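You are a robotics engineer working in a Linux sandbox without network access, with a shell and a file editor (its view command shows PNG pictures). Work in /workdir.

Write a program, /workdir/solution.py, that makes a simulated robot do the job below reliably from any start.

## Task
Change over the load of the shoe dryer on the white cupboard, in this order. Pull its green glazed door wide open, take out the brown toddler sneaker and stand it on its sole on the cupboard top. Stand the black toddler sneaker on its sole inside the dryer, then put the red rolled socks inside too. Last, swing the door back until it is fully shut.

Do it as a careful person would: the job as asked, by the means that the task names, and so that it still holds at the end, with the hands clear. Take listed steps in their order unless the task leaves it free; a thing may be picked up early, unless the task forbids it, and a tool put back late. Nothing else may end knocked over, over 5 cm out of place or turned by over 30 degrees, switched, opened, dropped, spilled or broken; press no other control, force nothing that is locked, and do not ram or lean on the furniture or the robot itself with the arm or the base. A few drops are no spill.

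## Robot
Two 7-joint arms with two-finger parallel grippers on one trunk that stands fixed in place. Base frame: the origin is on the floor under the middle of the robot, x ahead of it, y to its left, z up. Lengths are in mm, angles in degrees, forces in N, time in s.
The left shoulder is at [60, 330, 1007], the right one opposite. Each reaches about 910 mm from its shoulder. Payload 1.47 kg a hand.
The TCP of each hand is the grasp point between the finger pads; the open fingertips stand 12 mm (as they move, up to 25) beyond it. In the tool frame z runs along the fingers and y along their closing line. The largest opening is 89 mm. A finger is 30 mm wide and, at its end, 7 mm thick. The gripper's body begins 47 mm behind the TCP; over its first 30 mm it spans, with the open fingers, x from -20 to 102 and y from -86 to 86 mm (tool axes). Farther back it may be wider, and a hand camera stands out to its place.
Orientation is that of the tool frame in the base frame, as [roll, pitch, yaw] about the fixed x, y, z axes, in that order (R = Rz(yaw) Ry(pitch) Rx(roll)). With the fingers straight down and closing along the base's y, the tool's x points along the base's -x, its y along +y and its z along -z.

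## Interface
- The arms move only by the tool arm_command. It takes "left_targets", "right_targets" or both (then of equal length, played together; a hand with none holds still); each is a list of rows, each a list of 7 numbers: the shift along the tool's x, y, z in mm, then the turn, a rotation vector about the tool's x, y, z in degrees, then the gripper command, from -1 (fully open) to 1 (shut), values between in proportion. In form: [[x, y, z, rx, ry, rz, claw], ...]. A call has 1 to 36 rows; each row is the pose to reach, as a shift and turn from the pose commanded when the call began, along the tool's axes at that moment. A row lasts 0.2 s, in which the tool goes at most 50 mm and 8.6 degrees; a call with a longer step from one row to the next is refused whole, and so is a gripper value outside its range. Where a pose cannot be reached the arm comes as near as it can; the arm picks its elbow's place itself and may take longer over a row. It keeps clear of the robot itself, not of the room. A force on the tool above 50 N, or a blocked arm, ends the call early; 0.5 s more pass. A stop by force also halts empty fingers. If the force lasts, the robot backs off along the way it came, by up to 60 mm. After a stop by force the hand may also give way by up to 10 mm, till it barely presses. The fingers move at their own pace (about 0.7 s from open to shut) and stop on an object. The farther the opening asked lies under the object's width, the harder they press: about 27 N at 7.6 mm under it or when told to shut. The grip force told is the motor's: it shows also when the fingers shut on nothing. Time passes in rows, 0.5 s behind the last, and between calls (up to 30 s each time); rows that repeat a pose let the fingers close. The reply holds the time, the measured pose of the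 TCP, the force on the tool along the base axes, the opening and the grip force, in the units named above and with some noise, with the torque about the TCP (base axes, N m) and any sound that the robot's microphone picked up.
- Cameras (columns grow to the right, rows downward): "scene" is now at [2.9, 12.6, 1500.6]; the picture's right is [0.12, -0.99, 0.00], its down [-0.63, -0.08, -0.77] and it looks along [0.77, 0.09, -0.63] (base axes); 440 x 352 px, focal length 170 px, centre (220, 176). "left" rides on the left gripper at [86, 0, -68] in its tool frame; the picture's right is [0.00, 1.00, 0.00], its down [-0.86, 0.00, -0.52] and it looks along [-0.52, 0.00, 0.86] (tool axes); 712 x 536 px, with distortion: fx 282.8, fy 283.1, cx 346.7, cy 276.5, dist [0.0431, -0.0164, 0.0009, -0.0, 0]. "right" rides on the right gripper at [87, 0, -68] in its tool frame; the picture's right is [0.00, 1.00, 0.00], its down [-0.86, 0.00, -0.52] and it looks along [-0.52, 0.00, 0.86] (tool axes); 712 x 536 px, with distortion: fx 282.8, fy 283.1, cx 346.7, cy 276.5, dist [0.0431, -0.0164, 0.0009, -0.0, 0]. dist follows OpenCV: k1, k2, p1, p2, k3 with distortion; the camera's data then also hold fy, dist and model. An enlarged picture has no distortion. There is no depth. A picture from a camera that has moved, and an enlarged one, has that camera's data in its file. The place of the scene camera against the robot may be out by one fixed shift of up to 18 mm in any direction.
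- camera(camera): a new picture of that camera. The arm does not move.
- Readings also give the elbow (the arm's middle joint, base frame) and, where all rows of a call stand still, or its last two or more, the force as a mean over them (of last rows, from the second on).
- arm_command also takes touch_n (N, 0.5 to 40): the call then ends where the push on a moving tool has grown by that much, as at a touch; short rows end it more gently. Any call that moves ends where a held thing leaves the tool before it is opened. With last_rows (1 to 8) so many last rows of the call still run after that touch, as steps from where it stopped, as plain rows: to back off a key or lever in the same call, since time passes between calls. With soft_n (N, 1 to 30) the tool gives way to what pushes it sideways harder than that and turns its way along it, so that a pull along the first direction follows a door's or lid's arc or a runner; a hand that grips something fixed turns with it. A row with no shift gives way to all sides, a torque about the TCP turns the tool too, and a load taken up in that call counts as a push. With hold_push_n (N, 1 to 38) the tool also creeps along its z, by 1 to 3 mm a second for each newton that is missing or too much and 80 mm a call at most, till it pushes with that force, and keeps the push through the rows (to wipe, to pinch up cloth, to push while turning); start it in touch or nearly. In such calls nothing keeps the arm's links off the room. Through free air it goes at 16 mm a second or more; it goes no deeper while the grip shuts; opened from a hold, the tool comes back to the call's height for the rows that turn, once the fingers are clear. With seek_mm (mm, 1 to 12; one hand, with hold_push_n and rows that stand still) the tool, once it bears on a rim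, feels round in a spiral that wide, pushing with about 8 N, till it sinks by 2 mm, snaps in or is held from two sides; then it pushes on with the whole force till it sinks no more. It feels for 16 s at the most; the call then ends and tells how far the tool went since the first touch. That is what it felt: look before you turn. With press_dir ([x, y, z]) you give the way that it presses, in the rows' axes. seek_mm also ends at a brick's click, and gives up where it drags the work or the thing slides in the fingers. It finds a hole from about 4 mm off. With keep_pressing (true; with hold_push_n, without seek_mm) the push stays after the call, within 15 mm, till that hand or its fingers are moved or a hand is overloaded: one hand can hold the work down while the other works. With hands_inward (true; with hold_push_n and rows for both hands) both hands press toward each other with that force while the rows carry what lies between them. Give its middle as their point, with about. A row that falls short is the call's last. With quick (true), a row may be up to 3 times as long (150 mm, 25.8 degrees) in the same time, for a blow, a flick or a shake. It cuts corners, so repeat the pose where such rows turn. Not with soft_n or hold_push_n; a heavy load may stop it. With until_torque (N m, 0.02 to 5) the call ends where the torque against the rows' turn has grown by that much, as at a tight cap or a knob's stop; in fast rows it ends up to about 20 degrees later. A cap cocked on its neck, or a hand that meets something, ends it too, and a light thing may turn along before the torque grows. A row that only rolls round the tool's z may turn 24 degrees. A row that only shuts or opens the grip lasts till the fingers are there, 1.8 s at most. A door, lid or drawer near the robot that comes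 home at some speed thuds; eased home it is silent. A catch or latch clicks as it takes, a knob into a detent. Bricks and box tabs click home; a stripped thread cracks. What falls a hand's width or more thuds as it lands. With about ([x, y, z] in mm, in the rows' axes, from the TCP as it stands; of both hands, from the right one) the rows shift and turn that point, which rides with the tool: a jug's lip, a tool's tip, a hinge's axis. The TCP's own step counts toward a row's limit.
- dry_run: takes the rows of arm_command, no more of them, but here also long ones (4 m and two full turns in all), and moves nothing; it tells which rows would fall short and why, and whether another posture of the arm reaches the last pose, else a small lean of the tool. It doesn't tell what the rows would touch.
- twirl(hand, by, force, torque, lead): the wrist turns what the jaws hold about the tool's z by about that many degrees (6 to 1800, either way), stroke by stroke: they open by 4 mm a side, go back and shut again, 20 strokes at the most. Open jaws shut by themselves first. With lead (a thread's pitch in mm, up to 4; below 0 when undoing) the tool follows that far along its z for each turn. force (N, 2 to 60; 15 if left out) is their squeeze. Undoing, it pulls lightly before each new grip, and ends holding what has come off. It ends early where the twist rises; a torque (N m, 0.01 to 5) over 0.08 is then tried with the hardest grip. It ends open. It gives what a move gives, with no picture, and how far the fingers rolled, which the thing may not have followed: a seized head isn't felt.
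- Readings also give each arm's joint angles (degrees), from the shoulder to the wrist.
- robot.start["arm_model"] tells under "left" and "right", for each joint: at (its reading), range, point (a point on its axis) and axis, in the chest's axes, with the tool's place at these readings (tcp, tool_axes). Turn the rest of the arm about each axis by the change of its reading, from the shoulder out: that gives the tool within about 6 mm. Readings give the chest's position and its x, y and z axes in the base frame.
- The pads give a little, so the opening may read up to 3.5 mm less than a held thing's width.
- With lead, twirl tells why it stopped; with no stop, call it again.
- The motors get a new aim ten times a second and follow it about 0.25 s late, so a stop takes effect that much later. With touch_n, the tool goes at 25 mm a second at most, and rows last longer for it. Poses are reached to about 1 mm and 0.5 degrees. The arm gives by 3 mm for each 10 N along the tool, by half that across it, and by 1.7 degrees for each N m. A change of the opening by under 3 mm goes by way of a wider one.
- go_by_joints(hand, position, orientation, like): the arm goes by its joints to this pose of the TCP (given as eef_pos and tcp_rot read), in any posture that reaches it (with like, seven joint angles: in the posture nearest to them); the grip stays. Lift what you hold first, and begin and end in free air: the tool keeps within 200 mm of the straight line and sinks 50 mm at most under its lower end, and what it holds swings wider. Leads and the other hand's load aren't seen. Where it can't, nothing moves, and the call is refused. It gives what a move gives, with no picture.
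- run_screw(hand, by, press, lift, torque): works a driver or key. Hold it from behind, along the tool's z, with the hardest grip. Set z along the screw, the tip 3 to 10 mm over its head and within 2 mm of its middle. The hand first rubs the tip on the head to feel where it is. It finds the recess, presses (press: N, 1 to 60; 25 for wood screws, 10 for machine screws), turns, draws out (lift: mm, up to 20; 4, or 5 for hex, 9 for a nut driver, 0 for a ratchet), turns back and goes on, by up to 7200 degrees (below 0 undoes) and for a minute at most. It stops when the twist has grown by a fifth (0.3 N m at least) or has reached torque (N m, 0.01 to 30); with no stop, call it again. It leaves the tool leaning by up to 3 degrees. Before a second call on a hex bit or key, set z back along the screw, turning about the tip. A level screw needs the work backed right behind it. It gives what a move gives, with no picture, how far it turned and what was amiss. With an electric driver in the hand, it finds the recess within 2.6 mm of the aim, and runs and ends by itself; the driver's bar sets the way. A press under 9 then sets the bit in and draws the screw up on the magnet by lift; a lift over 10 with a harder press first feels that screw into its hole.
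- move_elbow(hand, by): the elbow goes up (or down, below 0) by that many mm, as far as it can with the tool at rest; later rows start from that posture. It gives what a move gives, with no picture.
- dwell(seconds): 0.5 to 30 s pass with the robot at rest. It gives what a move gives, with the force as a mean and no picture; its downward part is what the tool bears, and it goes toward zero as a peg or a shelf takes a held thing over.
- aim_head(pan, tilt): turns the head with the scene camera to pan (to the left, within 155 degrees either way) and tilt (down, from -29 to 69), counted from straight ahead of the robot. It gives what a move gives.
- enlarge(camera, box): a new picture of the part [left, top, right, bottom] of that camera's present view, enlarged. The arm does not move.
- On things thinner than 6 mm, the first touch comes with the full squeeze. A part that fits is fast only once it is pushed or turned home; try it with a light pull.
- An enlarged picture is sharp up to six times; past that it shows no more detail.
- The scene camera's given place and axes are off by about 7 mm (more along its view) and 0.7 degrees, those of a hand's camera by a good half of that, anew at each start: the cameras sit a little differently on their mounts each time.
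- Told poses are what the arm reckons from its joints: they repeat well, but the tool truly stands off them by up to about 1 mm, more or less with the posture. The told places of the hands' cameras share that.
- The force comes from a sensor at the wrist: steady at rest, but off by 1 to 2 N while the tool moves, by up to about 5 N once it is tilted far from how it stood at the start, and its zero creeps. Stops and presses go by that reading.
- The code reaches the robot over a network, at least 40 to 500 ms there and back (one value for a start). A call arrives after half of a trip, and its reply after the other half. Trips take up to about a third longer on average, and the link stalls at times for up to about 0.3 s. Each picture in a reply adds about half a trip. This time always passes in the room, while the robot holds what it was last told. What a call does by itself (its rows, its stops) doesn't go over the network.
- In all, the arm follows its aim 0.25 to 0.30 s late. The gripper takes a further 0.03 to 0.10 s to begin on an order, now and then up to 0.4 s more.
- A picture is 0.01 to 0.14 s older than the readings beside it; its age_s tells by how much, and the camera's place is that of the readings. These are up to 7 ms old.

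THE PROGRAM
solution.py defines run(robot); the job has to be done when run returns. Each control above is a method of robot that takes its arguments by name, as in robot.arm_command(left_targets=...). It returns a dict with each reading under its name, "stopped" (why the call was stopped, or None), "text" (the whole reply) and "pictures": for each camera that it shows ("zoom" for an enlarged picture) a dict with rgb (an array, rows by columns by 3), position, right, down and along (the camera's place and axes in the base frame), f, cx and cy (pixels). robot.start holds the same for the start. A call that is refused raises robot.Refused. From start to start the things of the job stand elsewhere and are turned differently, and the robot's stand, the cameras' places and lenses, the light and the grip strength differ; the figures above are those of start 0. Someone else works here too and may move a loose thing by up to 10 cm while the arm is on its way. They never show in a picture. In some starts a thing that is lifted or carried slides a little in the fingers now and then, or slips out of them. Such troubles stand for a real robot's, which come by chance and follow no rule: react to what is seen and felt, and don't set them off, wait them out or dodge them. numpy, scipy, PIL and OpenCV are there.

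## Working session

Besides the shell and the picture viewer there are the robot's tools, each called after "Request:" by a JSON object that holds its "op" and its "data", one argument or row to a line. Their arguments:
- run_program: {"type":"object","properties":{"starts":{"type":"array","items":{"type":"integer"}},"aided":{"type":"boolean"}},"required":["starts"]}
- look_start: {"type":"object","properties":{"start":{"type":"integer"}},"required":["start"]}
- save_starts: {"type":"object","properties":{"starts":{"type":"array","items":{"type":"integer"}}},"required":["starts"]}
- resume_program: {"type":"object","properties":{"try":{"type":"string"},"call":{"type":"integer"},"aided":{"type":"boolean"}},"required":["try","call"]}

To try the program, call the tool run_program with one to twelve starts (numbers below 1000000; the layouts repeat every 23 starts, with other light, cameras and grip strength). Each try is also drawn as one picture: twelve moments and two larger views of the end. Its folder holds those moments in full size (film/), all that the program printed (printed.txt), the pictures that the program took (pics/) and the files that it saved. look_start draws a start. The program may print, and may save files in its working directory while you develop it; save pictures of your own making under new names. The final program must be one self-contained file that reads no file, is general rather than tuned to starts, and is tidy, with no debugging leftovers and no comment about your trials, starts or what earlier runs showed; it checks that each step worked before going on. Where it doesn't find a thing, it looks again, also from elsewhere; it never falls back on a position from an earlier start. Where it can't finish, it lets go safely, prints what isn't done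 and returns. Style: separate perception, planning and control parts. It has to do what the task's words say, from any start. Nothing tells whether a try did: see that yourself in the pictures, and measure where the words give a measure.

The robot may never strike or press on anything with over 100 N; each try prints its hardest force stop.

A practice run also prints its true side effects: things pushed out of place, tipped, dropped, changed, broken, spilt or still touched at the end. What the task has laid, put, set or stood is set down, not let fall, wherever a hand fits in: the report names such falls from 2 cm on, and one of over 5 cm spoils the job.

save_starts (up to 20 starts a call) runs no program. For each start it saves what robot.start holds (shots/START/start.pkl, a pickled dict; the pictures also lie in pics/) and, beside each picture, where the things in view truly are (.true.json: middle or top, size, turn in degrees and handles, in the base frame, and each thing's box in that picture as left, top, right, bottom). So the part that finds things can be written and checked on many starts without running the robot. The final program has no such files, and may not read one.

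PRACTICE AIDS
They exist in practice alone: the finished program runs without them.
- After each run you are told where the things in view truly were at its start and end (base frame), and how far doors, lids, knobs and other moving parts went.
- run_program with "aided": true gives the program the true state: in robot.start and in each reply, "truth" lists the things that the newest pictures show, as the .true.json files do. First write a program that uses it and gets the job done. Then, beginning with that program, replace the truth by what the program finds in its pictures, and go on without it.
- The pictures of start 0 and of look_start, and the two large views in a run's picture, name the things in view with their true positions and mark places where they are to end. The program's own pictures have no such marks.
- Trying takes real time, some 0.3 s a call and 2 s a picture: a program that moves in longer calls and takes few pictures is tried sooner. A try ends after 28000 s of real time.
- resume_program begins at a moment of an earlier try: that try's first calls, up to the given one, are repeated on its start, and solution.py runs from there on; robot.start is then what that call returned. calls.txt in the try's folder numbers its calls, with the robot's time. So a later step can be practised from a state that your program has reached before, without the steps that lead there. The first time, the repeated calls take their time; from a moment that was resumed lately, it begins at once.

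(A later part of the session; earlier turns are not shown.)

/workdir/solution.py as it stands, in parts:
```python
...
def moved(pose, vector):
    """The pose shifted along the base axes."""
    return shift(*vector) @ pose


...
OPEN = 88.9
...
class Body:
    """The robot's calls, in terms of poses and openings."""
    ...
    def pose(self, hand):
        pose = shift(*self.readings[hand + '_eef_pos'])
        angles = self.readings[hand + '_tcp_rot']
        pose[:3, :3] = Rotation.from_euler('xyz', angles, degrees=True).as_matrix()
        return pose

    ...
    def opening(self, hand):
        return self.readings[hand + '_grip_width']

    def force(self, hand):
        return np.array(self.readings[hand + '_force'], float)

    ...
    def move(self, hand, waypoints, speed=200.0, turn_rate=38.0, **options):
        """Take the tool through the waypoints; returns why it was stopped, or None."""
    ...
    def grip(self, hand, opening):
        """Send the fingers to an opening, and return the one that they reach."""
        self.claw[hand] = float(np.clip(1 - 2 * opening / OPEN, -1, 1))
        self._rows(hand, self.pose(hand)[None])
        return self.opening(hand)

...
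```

Request:
{"op": "run_program", "data": {
  "starts": [20,2,5,3],
  "aided": true
}}

```text
start 20: the program ran to its end; ended at 224 s after 133 calls; force stops 0; side effects: toddler tan right tipped; picture: runs/019_start20/film.png
truly, at the start (base frame, mm): shoe dryer door middle [569.0, 60.0, 953.0], turned to 0.0 degrees (shut 0.0, open 110.0); right toddler suede sneaker middle [680.0, 20.0, 869.0], turned -180.0 degrees; shoe-care cupboard top top [755.0, 250.0, 800.0], turned -90.0 degrees; right toddler mesh sneaker middle [713.0, -248.0, 835.0], turned 62.0 degrees; shoe dryer top [740.0, 70.0, 836.0], turned 90.0 degrees; rolled socks middle [587.0, -259.0, 830.0], turned -95.0 degrees; start button of the shoe dryer middle [558.0, -80.0, 1128.0], slid to -0.0 (shut 0.0, open 4.0); shoe dryer middle [756.0, 70.0, 977.0], turned 90.0 degrees
truly, at the end (base frame, mm): shoe dryer door middle [356.0, 312.0, 953.0], turned to 103.5 degrees (shut 0.0, open 110.0); right toddler suede sneaker middle [899.0, -307.0, 823.0], turned 80.0 degrees; shoe-care cupboard top top [755.0, 250.0, 800.0], turned -90.0 degrees; right toddler mesh sneaker middle [713.0, -248.0, 835.0], turned 62.0 degrees; shoe dryer top [740.0, 70.0, 836.0], turned 90.0 degrees; rolled socks middle [587.0, -259.0, 830.0], turned -95.0 degrees
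truly, parts that move: shoe dryer door turns from 0 (shut) to 110 (open) degrees: 0 at the start, 0 to 103.5 on the way, 103.5 at the end; start button of the shoe dryer slides from 0 (shut) to 4 (open) mm: -0 at the start, -0 to -0 on the way, -0 at the end; shoe dryer fan turns from 0 (shut) to 360 (open) degrees: -0 at the start, -0 to -0 on the way, 0 at the end
PLAN t86 brown r c13 x15 h26 p147 sk0 top
  tipped brown sneaker -1
  GONE brown sneaker shot 12
  examined brown roll 96 yaw -81 [ 830.1 -326.3  824. ] true (97, -84.0, [831.0, -324.0, 823.0]) shot 15
PLAN t165 brown r c17 x0 h33 p0 sk12 top
   lying 96.0 -> 29.999999999999996 826.5
  seen brown sneaker shot 18 err [ 4.9 32.7 -8. ] tilt 97 changed [44.8 97.3] roll 96 judge 0.98 0.92
  examined brown roll 96 yaw 79 [ 897.1 -305.7  824. ] true (97, 80.0, [899.0, -307.0, 823.0]) shot 20
Stopped, as no way was found to move the brown sneaker. Not done: stand the brown sneaker on the cupboard; stand the black sneaker in the dryer; put the socks into the dryer; check the load; shut the door

start 2: the program ran to its end; ended at 519 s after 324 calls; force stops 0; side effects: none; picture: runs/019_start2/film.png
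truly, at the start (base frame, mm): shoe dryer door middle [569.0, 60.0, 953.0], turned to 0.0 degrees (shut 0.0, open 110.0); right toddler suede sneaker middle [680.0, 20.0, 869.0], turned -180.0 degrees; shoe-care cupboard top top [755.0, 250.0, 800.0], turned -90.0 degrees; right toddler mesh sneaker middle [593.0, -325.0, 835.0], turned 73.0 degrees; shoe dryer top [740.0, 70.0, 836.0], turned 90.0 degrees; rolled socks middle [725.0, -333.0, 830.0], turned -69.0 degrees; start button of the shoe dryer middle [558.0, -80.0, 1128.0], slid to -0.0 (shut 0.0, open 4.0); shoe dryer middle [756.0, 70.0, 977.0], turned 90.0 degrees
truly, at the end (base frame, mm): shoe dryer door middle [569.0, 60.0, 953.0], turned to 0.0 degrees (shut 0.0, open 110.0); right toddler suede sneaker middle [845.0, -238.0, 833.0], turned -57.0 degrees; right toddler mesh sneaker middle [683.0, 133.0, 871.0], turned 2.0 degrees; shoe dryer top [740.0, 70.0, 836.0], turned 90.0 degrees; rolled socks middle [662.0, 13.0, 865.0], turned -180.0 degrees
truly, parts that move: shoe dryer door turns from 0 (shut) to 110 (open) degrees: 0 at the start, 0 to 105.5 on the way, 0 at the end; start button of the shoe dryer slides from 0 (shut) to 4 (open) mm: -0 at the start, -0 to -0 on the way, -0 at the end; shoe dryer fan turns from 0 (shut) to 360 (open) degrees: -0 at the start, -0 to -0 on the way, -0 at the end; right shoe-care cupboard door turns from 0 (shut) to 108 (open) degrees: 0 at the start, 0 to 0 on the way, 0 at the end
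PLAN t89 brown r c17 x15 h26 p147 sk0 top
  tipped brown sneaker 1.0
  seen brown sneaker shot 11 err [  3.9 -26.4  -8. ] tilt 98 changed [ 48.8 103.6] roll -96 judge 0.69 0.83
  examined brown roll -96 yaw 142 [630.4  22.2 860. ] true (98, 143.0, [632.0, 21.0, 858.0]) shot 14
PLAN t181 brown r c25 x0 h33 p-180 sk10 top
   lying -96.0 -> -29.999999999999996 819.5
  seen brown sneaker shot 18 err [  3.5 -30.7   1. ] tilt 95 changed [33.3 96. ] roll -96 judge 0.95 0.91
  examined brown roll -96 yaw -137 [ 626.  -234.9  824. ] true (95, -139.0, [627.0, -231.0, 823.0]) shot 21
PLAN t256 brown r c40 x-17 h33 p-180 sk10 top
   lying -96.0 -> -29.999999999999996 819.5
  seen brown sneaker shot 25 err [ 1.2 -1.   1.5] tilt 0 changed [20.6 19.6] roll 0 judge 0.89 0.94
  examined brown roll 0 yaw -57 [ 845.6 -239.   833. ] true (0, -57.0, [845.0, -238.0, 833.0]) shot 27
PLAN t309 black r c24 x-17 h46 p45 sk0 in
  tipped black sneaker 1.0
  seen black sneaker shot 30 err [ 2.4 -1.7 -0. ] tilt 0 changed [39.9 46.5] roll 0 judge 0.72 0.97
  examined black roll 0 yaw 23 [ 556. -307.  835.] true (0, 24.0, [554.0, -306.0, 835.0]) shot 33
PLAN t376 black r c28 x-34 h38 p45 sk0 in
PLAN t408 red s r c19 x15 h30 p135 sk16 in
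  seen red socks shot 39 err [-0.3 -3.7 -0.5] tilt 8 changed [ 10.8 178.2] roll 0 judge 1.01 0.97

start 5: the program ran to its end; ended at 747 s after 376 calls; force stops 0; side effects: none; picture: runs/019_start5/film.png
truly, at the start (base frame, mm): shoe dryer door middle [569.0, 160.0, 953.0], turned to 0.0 degrees (shut 0.0, open 110.0); right toddler suede sneaker middle [680.0, 120.0, 869.0], turned -180.0 degrees; shoe-care cupboard top top [755.0, 350.0, 800.0], turned -90.0 degrees; right toddler mesh sneaker middle [732.0, -185.0, 835.0], turned 41.0 degrees; shoe dryer top [740.0, 170.0, 836.0], turned 90.0 degrees; rolled socks middle [579.0, -139.0, 830.0], turned 106.0 degrees; start button of the shoe dryer middle [557.0, 20.0, 1128.0], slid to -0.0 (shut 0.0, open 4.0)
truly, at the end (base frame, mm): shoe dryer door middle [569.0, 160.0, 953.0], turned to 0.0 degrees (shut 0.0, open 110.0); right toddler suede sneaker middle [816.0, -251.0, 833.0], turned -2.0 degrees; shoe-care cupboard top top [755.0, 350.0, 800.0], turned -90.0 degrees; right toddler mesh sneaker middle [684.0, 172.0, 871.0], turned -1.0 degrees; shoe dryer top [740.0, 170.0, 836.0], turned 90.0 degrees; rolled socks middle [655.0, 65.0, 866.0], turned -16.0 degrees
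truly, parts that move: shoe dryer door turns from 0 (shut) to 110 (open) degrees: 0 at the start, 0 to 105.2 on the way, 0 at the end; start button of the shoe dryer slides from 0 (shut) to 4 (open) mm: -0 at the start, -0 to -0 on the way, -0 at the end; shoe dryer fan turns from 0 (shut) to 360 (open) degrees: -0 at the start, -0 to -0 on the way, -0 at the end; right shoe-care cupboard door turns from 0 (shut) to 108 (open) degrees: 0 at the start, 0 to 0 on the way, 0 at the end
PLAN t103 brown r c20 x15 h26 p147 sk0 top
  tipped brown sneaker 1
  GONE brown sneaker shot 12
  examined brown roll -96 yaw 177 [ 806.4 -231.8  824. ] true (95, 180.0, [813.0, -234.0, 823.0]) shot 15
PLAN t226 brown r c36 x-34 h33 p-180 sk10 top
   lying -96.0 -> -29.999999999999996 819.5
  seen brown sneaker shot 19 err [  1.9 -34.3  -1. ] tilt 95 changed [ 30.7 101.8] roll -96 judge 0.95 0.79
  examined brown roll -96 yaw 24 [ 580.2 -233.2  824. ] true (95, 25.0, [577.0, -231.0, 823.0]) shot 22
PLAN t309 brown r c17 x-17 h33 p0 sk10 top
   lying -96.0 -> -29.999999999999996 826.5
  seen brown sneaker shot 25 err [ 2.1  1.4 -1.5] tilt 0 changed [20.5 19.5] roll 0 judge 0.75 0.95
  examined brown roll 0 yaw -5 [ 818.  -252.7  833. ] true (0, -3.0, [816.0, -251.0, 833.0]) shot 28
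PLAN t394 black r c35 x-34 h38 p20 sk16 in
  tipped black sneaker -1
  seen black sneaker shot 31 err [  3.2 -41.2 -18. ] tilt 96 changed [53.  96.9] roll -96 judge 0.84 0.90
  examined black roll -96 yaw 70 [ 700.2 -219.5  824. ] true (96, 72.0, [700.0, -221.0, 824.0]) shot 34
PLAN t485 black r c22 x-34 h34 p0 sk0 top
   lying -96.0 -> -29.999999999999996 827.5
  seen black sneaker shot 37 err [ 0.4  0.1 -0. ] tilt 0 changed [21.5 12. ] roll 0 judge 0.78 0.97
  examined black roll 0 yaw 18 [ 745.4 -157.8  835. ] true (0, 18.0, [745.0, -158.0, 835.0]) shot 39
PLAN t539 black r c26 x-17 h46 p45 sk0 in
PLAN t577 red s r c31 x0 h42 p135 sk10 in
  seen red socks shot 45 err [-1.7 -3.8  1. ] tilt 0 changed [ 10.  179.5] roll 0 judge 1.00 0.98

start 3: the program ran to its end; ended at 401 s after 255 calls; force stops 0; side effects: none; picture: runs/019_start3/film.png
truly, at the start (base frame, mm): shoe dryer door middle [603.0, 89.0, 953.0], turned to 0.0 degrees (shut 0.0, open 110.0); right toddler suede sneaker middle [717.0, 57.0, 869.0], turned -175.0 degrees; right toddler mesh sneaker middle [716.0, -281.0, 835.0], turned 75.0 degrees; shoe dryer top [773.0, 112.0, 836.0], turned 95.0 degrees; rolled socks middle [822.0, -308.0, 830.0], turned -3.0 degrees; start button of the shoe dryer middle [603.0, -52.0, 1128.0], slid to -0.0 (shut 0.0, open 4.0); shoe dryer middle [789.0, 114.0, 977.0], turned 95.0 degrees
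truly, at the end (base frame, mm): shoe dryer door middle [603.0, 88.0, 953.0], turned to 0.0 degrees (shut 0.0, open 110.0); right toddler suede sneaker middle [855.0, -188.0, 833.0], turned 170.0 degrees; shoe-care cupboard top top [855.0, 250.0, 800.0], turned -90.0 degrees; right toddler mesh sneaker middle [714.0, 169.0, 871.0], turned 5.0 degrees; shoe dryer top [773.0, 112.0, 836.0], turned 95.0 degrees; rolled socks middle [698.0, 48.0, 866.0], turned 5.0 degrees
truly, parts that move: shoe dryer door turns from 0 (shut) to 110 (open) degrees: 0 at the start, 0 to 105.6 on the way, 0 at the end; start button of the shoe dryer slides from 0 (shut) to 4 (open) mm: -0 at the start, -0 to -0 on the way, -0 at the end; shoe dryer fan turns from 0 (shut) to 360 (open) degrees: -0 at the start, -0 to -0 on the way, 0 at the end; right shoe-care cupboard door turns from 0 (shut) to 108 (open) degrees: 0 at the start, 0 to 0 on the way, 0 at the end
PLAN t88 brown r c15 x0 h30 p147 sk0 top
  tipped brown sneaker 1
  seen brown sneaker shot 11 err [-0.9  1.3  1. ] tilt 0 changed [47.1 37.5] roll 0 judge 0.75 0.86
  examined brown roll 0 yaw 148 [719.2 103.9 869. ] true (0, 146.0, [720.0, 105.0, 869.0]) shot 14
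PLAN t172 brown r c24 x15 h26 p147 sk10 top
PLAN t203 black r c27 x-17 h46 p45 sk0 in
  tipped black sneaker 1.0
  seen black sneaker shot 20 err [-0.5 -2.6 -1. ] tilt 0 changed [40.  52.5] roll 0 judge 0.85 0.98
  examined black roll 0 yaw 21 [ 677.2 -266.1  835. ] true (0, 22.0, [678.0, -264.0, 835.0]) shot 23
PLAN t274 black r c24 x-34 h34 p33 sk0 in
PLAN t302 red s r c8 x-17 h30 p45 sk0 in
```

```bash
cd /workdir; for s in 20 2 5; do echo == $s; awk '/lying/{f=1} f&&/ T /{print} f&&/ w .* 2[0-9]\.[0-9]/{print} /examined/{if(f)print "--";f=0}' runs/019_start$s/log.txt | cut -c1-150 | sed 's/stopped in row.*/STOP/'; done
```

```text
== 20
191.6 r 1 [830.7, -325.4, 838.3] F [0.0, -0.1, 2.9] w 60.0 27.0
      T  suede sneaker [830.0, -325.0, 823.0] -86.0 tilt 100 [784.0, 863.0] in hand [-4.9  5.4 13.5]
192.8 r 3 [829.0, -325.2, 853.9] F [0.2, 0.1, -0.6] w 60.0 26.8
      T  suede sneaker [828.0, -324.0, 839.0] -86.0 tilt 100 [799.0, 878.0] in hand [-5.6  5.4 12.8]
198.3 r 24 [843.9, -297.4, 878.1] F [0.0, 0.2, -0.3] w 54.4 27.5
      T  suede sneaker [865.0, -302.0, 874.0] 88.0 tilt 31 [822.0, 925.0] in hand [-10.8   7.1  17.8]
200.4 r 7 [843.3, -296.8, 857.6] F [0.2, 0.3, -0.3] w 54.4 27.6
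      T  suede sneaker [864.0, -301.0, 853.0] 87.0 tilt 31 [802.0, 905.0] in hand [-10.2   6.3  18. ]
--
== 2
202.6 r 1 [630.2, 22.1, 875.5] F [0.1, -0.3, 2.7] w 59.5 26.2
      T  suede sneaker [634.0, 18.0, 857.0] 148.0 tilt 101 [817.0, 898.0] in hand [-9.5  3.7 16.4]
203.8 r 3 [630.1, 21.8, 893.2] F [0.6, -0.1, -0.7] w 59.5 25.9
      T  suede sneaker [634.0, 17.0, 875.0] 148.0 tilt 101 [835.0, 915.0] in hand [-8.9  4.2 16.5]
209.6 r 26 [589.1, -208.3, 873.9] F [-0.1, -0.5, 0.0] w 59.5 26.1
      T  suede sneaker [606.0, -216.0, 869.0] -142.0 tilt 35 [823.0, 914.0] in hand [-7.7  4.5 17. ]
211.4 r 6 [589.8, -208.0, 854.8] F [0.2, -0.5, -0.1] w 59.5 25.8
      T  suede sneaker [607.0, -216.0, 850.0] -141.0 tilt 35 [805.0, 895.0] in hand [-8.1  4.8 17.2]
--
279.7 r 1 [638.9, -223.7, 837.7] F [-0.1, -1.1, 0.5] w 66.8 26.0
      T  suede sneaker [628.0, -234.0, 823.0] -142.0 tilt 96 [782.0, 863.0] in hand [-20.4   4.9   0.2]
280.9 r 3 [638.8, -224.8, 857.5] F [-0.1, -0.7, -0.1] w 66.8 26.3
      T  suede sneaker [628.0, -235.0, 842.0] -142.0 tilt 96 [802.0, 883.0] in hand [-20.8   5.1   0.8]
285.3 r 19 [854.0, -202.5, 876.4] F [-0.5, -0.4, -0.2] w 66.8 25.8
      T  suede sneaker [872.0, -212.0, 873.0] -77.0 tilt 31 [819.0, 927.0] in hand [-20.1   4.5   0.6]
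287.4 r 7 [852.1, -203.3, 854.8] F [-0.2, -0.7, 0.2] w 66.8 26.1
      T  suede sneaker [871.0, -213.0, 851.0] -77.0 tilt 31 [797.0, 905.0] in hand [-21.1   4.6   0.9]
--
== 5
243.7 r 1 [843.5, -234.8, 840.1] F [-0.2, -0.5, 2.4] w 63.6 27.3
      T  suede sneaker [812.0, -238.0, 822.0] 178.0 tilt 99 [781.0, 863.0] in hand [-34.9   1.  -10.4]
245.2 r 3 [843.1, -234.3, 854.9] F [0.2, -0.2, -1.2] w 62.3 24.2
      T  suede sneaker [811.0, -237.0, 837.0] 177.0 tilt 102 [794.0, 880.0] in hand [-35.3   0.7 -10.5]
251.9 r 27 [552.6, -237.6, 874.3] F [0.1, -0.3, -1.0] w 53.6 24.4
      T  suede sneaker [591.0, -227.0, 863.0] -25.0 tilt 39 [814.0, 911.0] in hand [-40.7   0.2  -7.7]
254.3 r 6 [552.1, -238.8, 856.5] F [0.0, -0.4, 0.5] w 53.6 25.1 STOP
      T  suede sneaker [591.0, -228.0, 845.0] -25.0 tilt 39 [797.0, 893.0] in hand [-41.3   0.2  -7.6]
--
328.6 r 1 [565.3, -238.6, 830.2] F [-0.4, -0.3, 2.4] w 71.2 28.2
      T  suede sneaker [579.0, -232.0, 822.0] 25.0 tilt 97 [781.0, 863.0] in hand [ 8.6  1.5 14.9]
330.2 r 3 [564.4, -238.4, 848.9] F [0.0, -0.2, -0.9] w 71.2 27.7
      T  suede sneaker [578.0, -232.0, 841.0] 24.0 tilt 96 [801.0, 881.0] in hand [ 8.6  1.6 14.5]
334.2 r 15 [809.8, -225.3, 879.3] F [0.2, -0.6, -0.9] w 71.2 27.7
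      T  suede sneaker [823.0, -217.0, 874.0] 4.0 tilt 32 [824.0, 924.0] in hand [ 9.2  2.4 13.5]
336.7 r 7 [809.8, -225.3, 857.1] F [0.5, -0.4, -1.1] w 71.2 27.6
      T  suede sneaker [823.0, -217.0, 852.0] 4.0 tilt 32 [802.0, 902.0] in hand [ 9.1  2.1 13.5]
--
510.3 r 1 [688.3, -254.1, 829.8] F [0.1, -0.1, -0.2] w 69.9 27.1
      T r mesh sneaker [700.0, -220.0, 824.0] 72.0 tilt 96 [780.0, 867.0] in hand [21.6 -1.3 29.4]
512.1 r 3 [688.5, -253.4, 850.0] F [0.4, 0.0, -1.2] w 69.9 27.6
      T r mesh sneaker [701.0, -220.0, 844.0] 72.0 tilt 96 [801.0, 887.0] in hand [21.1 -0.3 29.4]
515.5 r 12 [715.6, -143.4, 879.9] F [0.5, 0.0, -1.2] w 69.9 27.5
      T r mesh sneaker [745.0, -122.0, 877.0] 25.0 tilt 31 [825.0, 930.0] in hand [22.2  0.8 28.9]
517.6 r 6 [716.3, -144.2, 860.0] F [0.2, -0.2, -1.0] w 69.9 27.3
      T r mesh sneaker [746.0, -123.0, 857.0] 24.0 tilt 31 [806.0, 909.0] in hand [22.5  0.6 28.9]
--
```

```bash
cd /workdir; grep " 198.3 s" runs/019_start20/calls.txt; grep " 209.6 s" runs/019_start2/calls.txt; grep " 251.9 s" runs/019_start5/calls.txt; grep -A3 "^198.3" runs/019_start20/log.txt | head -1 | cut -c1-30; cat > dev/xr.py <<'E'
def run(robot):
    np.set_printoptions(precision=0,suppress=True,linewidth=170)
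    b=Body(robot);h='right';b.claw[h]=1.0
    def say(s):
        t=[t for t in b.readings['truth'] if 'suede' in t['name']];print(s,b.pose(h)[:3,3],b.force(h),b.opening(h),t and (t[0]['centre'],t[0]['tilt'],t[0]['foot_top_z'][0]))
    b.move(h,[moved(b.pose(h),(0,0,-45))],speed=20,touch_n=3);say('touch')
    b.move(h,[moved(b.pose(h),(0,0,2))]);say('up')
    b.grip(h,b.opening(h)+12);say('open')
    back=-b.pose(h)[:3,2]*(1,1,0);back/=np.linalg.norm(back)
    for k in range(3): b.move(h,[moved(b.pose(h),back*20+(0,0,3))],speed=40);say('back')
    b.move(h,[moved(b.pose(h),back*20+(0,0,60))]);say('up')
E
cat dev/src/*.py dev/xr.py > solution.py
```

```text
117 198.3 s arm_command
128 209.6 s arm_command
129 251.9 s arm_command
198.3 r 24 [843.9, -297.4, 878
```

Request:
{"op": "resume_program", "data": {
  "try": "019_start20",
  "call": 117,
  "aided": true
}}

```text
start 20: the program ran to its end; ended at 209 s after 7 calls; force stops 0; side effects: none; picture: runs/020_start20/film.png
truly, at the start (base frame, mm): shoe dryer door middle [569.0, 60.0, 953.0], turned to 0.0 degrees (shut 0.0, open 110.0); right toddler suede sneaker middle [680.0, 20.0, 869.0], turned -180.0 degrees; shoe-care cupboard top top [755.0, 250.0, 800.0], turned -90.0 degrees; right toddler mesh sneaker middle [713.0, -248.0, 835.0], turned 62.0 degrees; shoe dryer top [740.0, 70.0, 836.0], turned 90.0 degrees; rolled socks middle [587.0, -259.0, 830.0], turned -95.0 degrees; start button of the shoe dryer middle [558.0, -80.0, 1128.0], slid to -0.0 (shut 0.0, open 4.0); shoe dryer middle [756.0, 70.0, 977.0], turned 90.0 degrees
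truly, at the end (base frame, mm): shoe dryer door middle [356.0, 312.0, 953.0], turned to 103.5 degrees (shut 0.0, open 110.0); right toddler suede sneaker middle [836.0, -303.0, 833.0], turned 92.0 degrees; shoe-care cupboard top top [755.0, 250.0, 800.0], turned -90.0 degrees; right toddler mesh sneaker middle [713.0, -248.0, 835.0], turned 62.0 degrees; shoe dryer top [740.0, 70.0, 836.0], turned 90.0 degrees; rolled socks middle [587.0, -259.0, 830.0], turned -95.0 degrees; shoe dryer plug middle [988.0, -290.0, 960.0], turned -90.0 degrees; shoe dryer cord middle [958.0, -241.0, 831.0]; start button of the shoe dryer middle [558.0, -80.0, 1128.0], slid to -0.0 (shut 0.0, open 4.0); shoe dryer middle [756.0, 70.0, 977.0], turned 90.0 degrees
truly, parts that move: shoe dryer door turns from 0 (shut) to 110 (open) degrees: 0 at the start, 0 to 103.5 on the way, 103.5 at the end; start button of the shoe dryer slides from 0 (shut) to 4 (open) mm: -0 at the start, -0 to -0 on the way, -0 at the end; shoe dryer fan turns from 0 (shut) to 360 (open) degrees: -0 at the start, -0 to -0 on the way, 0 at the end
touch [ 844. -296.  848.] [0. 1. 0.] 54.4 ([865.0, -301.0, 844.0], 31, 792.0)
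up [ 844. -298.  850.] [-0.  0. -0.] 54.4 ([865.0, -302.0, 846.0], 31, 794.0)
open [ 844. -298.  850.] [-0.  0.  0.] 66.5 ([861.0, -300.0, 841.0], 29, 794.0)
back [ 825. -304.  854.] [ 0.  0. -0.] 66.5 ([853.0, -303.0, 840.0], 23, 795.0)
back [ 807. -312.  856.] [0. 0. 0.] 66.5 ([836.0, -303.0, 833.0], 0, 800.0)
back [ 788. -318.  859.] [0. 0. 0.] 66.5 ([836.0, -303.0, 833.0], 0, 800.0)
up [ 768. -326.  919.] [0. 1. 0.] 66.5 ([836.0, -303.0, 833.0], 0, 800.0)
```

Request:
{"op": "resume_program", "data": {
  "try": "019_start2",
  "call": 128,
  "aided": true
}}

```text
start 2: the program ran to its end; ended at 220 s after 7 calls; force stops 0; side effects: none; picture: runs/021_start2/film.png
truly, at the start (base frame, mm): shoe dryer door middle [569.0, 60.0, 953.0], turned to 0.0 degrees (shut 0.0, open 110.0); right toddler suede sneaker middle [680.0, 20.0, 869.0], turned -180.0 degrees; shoe-care cupboard top top [755.0, 250.0, 800.0], turned -90.0 degrees; right toddler mesh sneaker middle [593.0, -325.0, 835.0], turned 73.0 degrees; shoe dryer top [740.0, 70.0, 836.0], turned 90.0 degrees; rolled socks middle [725.0, -333.0, 830.0], turned -69.0 degrees; start button of the shoe dryer middle [558.0, -80.0, 1128.0], slid to -0.0 (shut 0.0, open 4.0); shoe dryer middle [756.0, 70.0, 977.0], turned 90.0 degrees
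truly, at the end (base frame, mm): shoe dryer door middle [357.0, 319.0, 953.0], turned to 105.4 degrees (shut 0.0, open 110.0); right toddler suede sneaker middle [576.0, -197.0, 833.0], turned -123.0 degrees; right toddler mesh sneaker middle [593.0, -325.0, 835.0], turned 73.0 degrees; shoe dryer top [740.0, 70.0, 836.0], turned 90.0 degrees; rolled socks middle [725.0, -333.0, 830.0], turned -69.0 degrees; start button of the shoe dryer middle [558.0, -80.0, 1128.0], slid to -0.0 (shut 0.0, open 4.0); shoe dryer middle [756.0, 70.0, 977.0], turned 90.0 degrees
truly, parts that move: shoe dryer door turns from 0 (shut) to 110 (open) degrees: 0 at the start, 0 to 105.5 on the way, 105.4 at the end; start button of the shoe dryer slides from 0 (shut) to 4 (open) mm: -0 at the start, -0 to -0 on the way, -0 at the end; right shoe-care cupboard door turns from 0 (shut) to 108 (open) degrees: 0 at the start, 0 to 0 on the way, 0 at the end
touch [ 590. -209.  849.] [ 0. -0.  1.] 59.5 ([606.0, -217.0, 844.0], 35, 798.0)
up [ 589. -207.  850.] [ 0. -0.  0.] 59.5 ([606.0, -216.0, 846.0], 35, 800.0)
open [ 589. -207.  850.] [ 0. -0.  0.] 71.2 ([605.0, -209.0, 841.0], 30, 793.0)
back [ 569. -209.  853.] [ 0. -0.  0.] 71.2 ([598.0, -206.0, 841.0], 29, 793.0)
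back [ 549. -211.  856.] [ 0. -0.  0.] 71.2 ([591.0, -203.0, 840.0], 24, 794.0)
back [ 529. -213.  860.] [ 0. -0.  0.] 71.2 ([576.0, -197.0, 833.0], 0, 800.0)
up [ 509. -214.  919.] [ 0. -0.  0.] 71.2 ([576.0, -197.0, 833.0], 0, 800.0)
```

Request:
{"op": "resume_program", "data": {
  "try": "019_start5",
  "call": 129,
  "aided": true
}}

```text
start 5: the program ran to its end; ended at 264 s after 7 calls; force stops 0; side effects: toddler tan right tipped; picture: runs/022_start5/film.png
truly, at the start (base frame, mm): shoe dryer door middle [569.0, 160.0, 953.0], turned to 0.0 degrees (shut 0.0, open 110.0); right toddler suede sneaker middle [680.0, 120.0, 869.0], turned -180.0 degrees; shoe-care cupboard top top [755.0, 350.0, 800.0], turned -90.0 degrees; right toddler mesh sneaker middle [732.0, -185.0, 835.0], turned 41.0 degrees; shoe dryer top [740.0, 170.0, 836.0], turned 90.0 degrees; rolled socks middle [579.0, -139.0, 830.0], turned 106.0 degrees; start button of the shoe dryer middle [557.0, 20.0, 1128.0], slid to -0.0 (shut 0.0, open 4.0)
truly, at the end (base frame, mm): shoe dryer door middle [357.0, 418.0, 953.0], turned to 105.2 degrees (shut 0.0, open 110.0); right toddler suede sneaker middle [580.0, -230.0, 823.0], turned 25.0 degrees; shoe-care cupboard top top [755.0, 350.0, 800.0], turned -90.0 degrees; right toddler mesh sneaker middle [731.0, -184.0, 835.0], turned 41.0 degrees; shoe dryer top [740.0, 170.0, 836.0], turned 90.0 degrees; rolled socks middle [579.0, -139.0, 830.0], turned 106.0 degrees; start button of the shoe dryer middle [557.0, 20.0, 1128.0], slid to -0.0 (shut 0.0, open 4.0); shoe dryer cord middle [958.0, -141.0, 831.0]; shoe dryer plug middle [988.0, -190.0, 960.0], turned -90.0 degrees
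truly, parts that move: shoe dryer door turns from 0 (shut) to 110 (open) degrees: 0 at the start, 0 to 105.2 on the way, 105.2 at the end; start button of the shoe dryer slides from 0 (shut) to 4 (open) mm: -0 at the start, -0 to -0 on the way, -0 at the end
touch [ 552. -237.  856.] [ 0. -0.  1.] 53.6 ([591.0, -227.0, 845.0], 39, 797.0)
up [ 552. -238.  859.] [-0. -0. -0.] 53.6 ([591.0, -227.0, 847.0], 39, 799.0)
open [ 552. -237.  859.] [-0. -0. -0.] 65.5 ([588.0, -229.0, 844.0], 35, 798.0)
back [ 563. -254.  862.] [-0. -0. -0.] 65.5 ([594.0, -238.0, 845.0], 33, 796.0)
back [ 574. -271.  866.] [-1.  0.  2.] 65.9 ([601.0, -249.0, 848.0], 30, 793.0)
back [ 585. -287.  869.] [-2.  0.  4.] 66.9 ([609.0, -259.0, 850.0], 27, 791.0)
up [ 589. -292.  888.] [-0. -0.  3.] 65.5 ([581.0, -231.0, 824.0], 93, 784.0)
```

```bash
cd /workdir; python - <<'E'
s=open('dev/xr.py').read()
i=s.index("    b.move(h,[moved(b.pose(h),(0,0,2))])")
s=s[:i]+'''    step=-b.pose(h)[:3,2]*60*(1,1,.55)
    for k in range(3):
        b.grip(h,b.opening(h)+12)
        b.move(h,[moved(b.pose(h),step/3)],speed=40);say('back')
    b.grip(h,OPEN)
    b.move(h,[moved(b.pose(h),(0,0,60))]);say('up')
'''
open('dev/xr.py','w').write(s)
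E
cat dev/src/*.py dev/xr.py > solution.py
```

```text
(no output)
```

Request:
{"op": "resume_program", "data": {
  "try": "019_start5",
  "call": 129,
  "aided": true
}}

```text
start 5: the program ran to its end; ended at 267 s after 9 calls; force stops 0; side effects: toddler tan right tipped; picture: runs/023_start5/film.png
truly, at the start (base frame, mm): shoe dryer door middle [569.0, 160.0, 953.0], turned to 0.0 degrees (shut 0.0, open 110.0); right toddler suede sneaker middle [680.0, 120.0, 869.0], turned -180.0 degrees; shoe-care cupboard top top [755.0, 350.0, 800.0], turned -90.0 degrees; right toddler mesh sneaker middle [732.0, -185.0, 835.0], turned 41.0 degrees; shoe dryer top [740.0, 170.0, 836.0], turned 90.0 degrees; rolled socks middle [579.0, -139.0, 830.0], turned 106.0 degrees; start button of the shoe dryer middle [557.0, 20.0, 1128.0], slid to -0.0 (shut 0.0, open 4.0)
truly, at the end (base frame, mm): shoe dryer door middle [357.0, 418.0, 953.0], turned to 105.2 degrees (shut 0.0, open 110.0); right toddler suede sneaker middle [576.0, -233.0, 822.0], turned 22.0 degrees; shoe-care cupboard top top [755.0, 350.0, 800.0], turned -90.0 degrees; right toddler mesh sneaker middle [731.0, -184.0, 835.0], turned 41.0 degrees; shoe dryer top [740.0, 170.0, 836.0], turned 90.0 degrees; rolled socks middle [579.0, -139.0, 830.0], turned 106.0 degrees; start button of the shoe dryer middle [557.0, 20.0, 1128.0], slid to -0.0 (shut 0.0, open 4.0); shoe dryer plug middle [988.0, -190.0, 960.0], turned -90.0 degrees; shoe dryer cord middle [958.0, -141.0, 831.0]
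truly, parts that move: shoe dryer door turns from 0 (shut) to 110 (open) degrees: 0 at the start, 0 to 105.2 on the way, 105.2 at the end; start button of the shoe dryer slides from 0 (shut) to 4 (open) mm: -0 at the start, -0 to -0 on the way, -0 at the end
touch [ 552. -238.  859.] [ 0. -0.  0.] 55.7 ([589.0, -229.0, 846.0], 42, 795.0)
back [ 562. -253.  863.] [-0.  0. -1.] 67.3 ([592.0, -240.0, 846.0], 35, 795.0)
back [ 573. -269.  867.] [-0. -0. -0.] 79.2 ([595.0, -251.0, 846.0], 31, 795.0)
back [ 584. -284.  870.] [ 0. -0. -0.] 88.7 ([603.0, -267.0, 847.0], 22, 792.0)
up [ 584. -284.  931.] [ 0. -0.  0.] 88.7 ([576.0, -230.0, 822.0], 101, 783.0)
```

Request:
{"op": "resume_program", "data": {
  "try": "019_start2",
  "call": 128,
  "aided": true
}}

```text
start 2: the program ran to its end; ended at 222 s after 9 calls; force stops 0; side effects: none; picture: runs/024_start2/film.png
truly, at the start (base frame, mm): shoe dryer door middle [569.0, 60.0, 953.0], turned to 0.0 degrees (shut 0.0, open 110.0); right toddler suede sneaker middle [680.0, 20.0, 869.0], turned -180.0 degrees; shoe-care cupboard top top [755.0, 250.0, 800.0], turned -90.0 degrees; right toddler mesh sneaker middle [593.0, -325.0, 835.0], turned 73.0 degrees; shoe dryer top [740.0, 70.0, 836.0], turned 90.0 degrees; rolled socks middle [725.0, -333.0, 830.0], turned -69.0 degrees; start button of the shoe dryer middle [558.0, -80.0, 1128.0], slid to -0.0 (shut 0.0, open 4.0); shoe dryer middle [756.0, 70.0, 977.0], turned 90.0 degrees
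truly, at the end (base frame, mm): shoe dryer door middle [357.0, 319.0, 953.0], turned to 105.4 degrees (shut 0.0, open 110.0); right toddler suede sneaker middle [572.0, -199.0, 833.0], turned -118.0 degrees; right toddler mesh sneaker middle [593.0, -325.0, 835.0], turned 73.0 degrees; shoe dryer top [740.0, 70.0, 836.0], turned 90.0 degrees; rolled socks middle [725.0, -333.0, 830.0], turned -69.0 degrees; start button of the shoe dryer middle [558.0, -80.0, 1128.0], slid to -0.0 (shut 0.0, open 4.0); shoe dryer middle [756.0, 70.0, 977.0], turned 90.0 degrees; shoe dryer cord middle [958.0, -241.0, 831.0]
truly, parts that move: shoe dryer door turns from 0 (shut) to 110 (open) degrees: 0 at the start, 0 to 105.4 on the way, 105.4 at the end; start button of the shoe dryer slides from 0 (shut) to 4 (open) mm: -0 at the start, -0 to -0 on the way, -0 at the end; right shoe-care cupboard door turns from 0 (shut) to 108 (open) degrees: 0 at the start, 0 to 0 on the way, 0 at the end
touch [ 590. -209.  849.] [ 0. -0.  1.] 59.5 ([606.0, -217.0, 844.0], 35, 798.0)
back [ 571. -209.  853.] [ 0. -0.  0.] 71.2 ([597.0, -208.0, 841.0], 30, 793.0)
back [ 552. -211.  856.] [ 0. -0.  0.] 83.2 ([584.0, -203.0, 839.0], 19, 795.0)
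back [ 533. -212.  860.] [ 0. -0.  1.] 88.8 ([572.0, -199.0, 833.0], 0, 800.0)
up [ 533. -212.  920.] [ 0. -1.  1.] 88.8 ([572.0, -199.0, 833.0], 0, 800.0)
```

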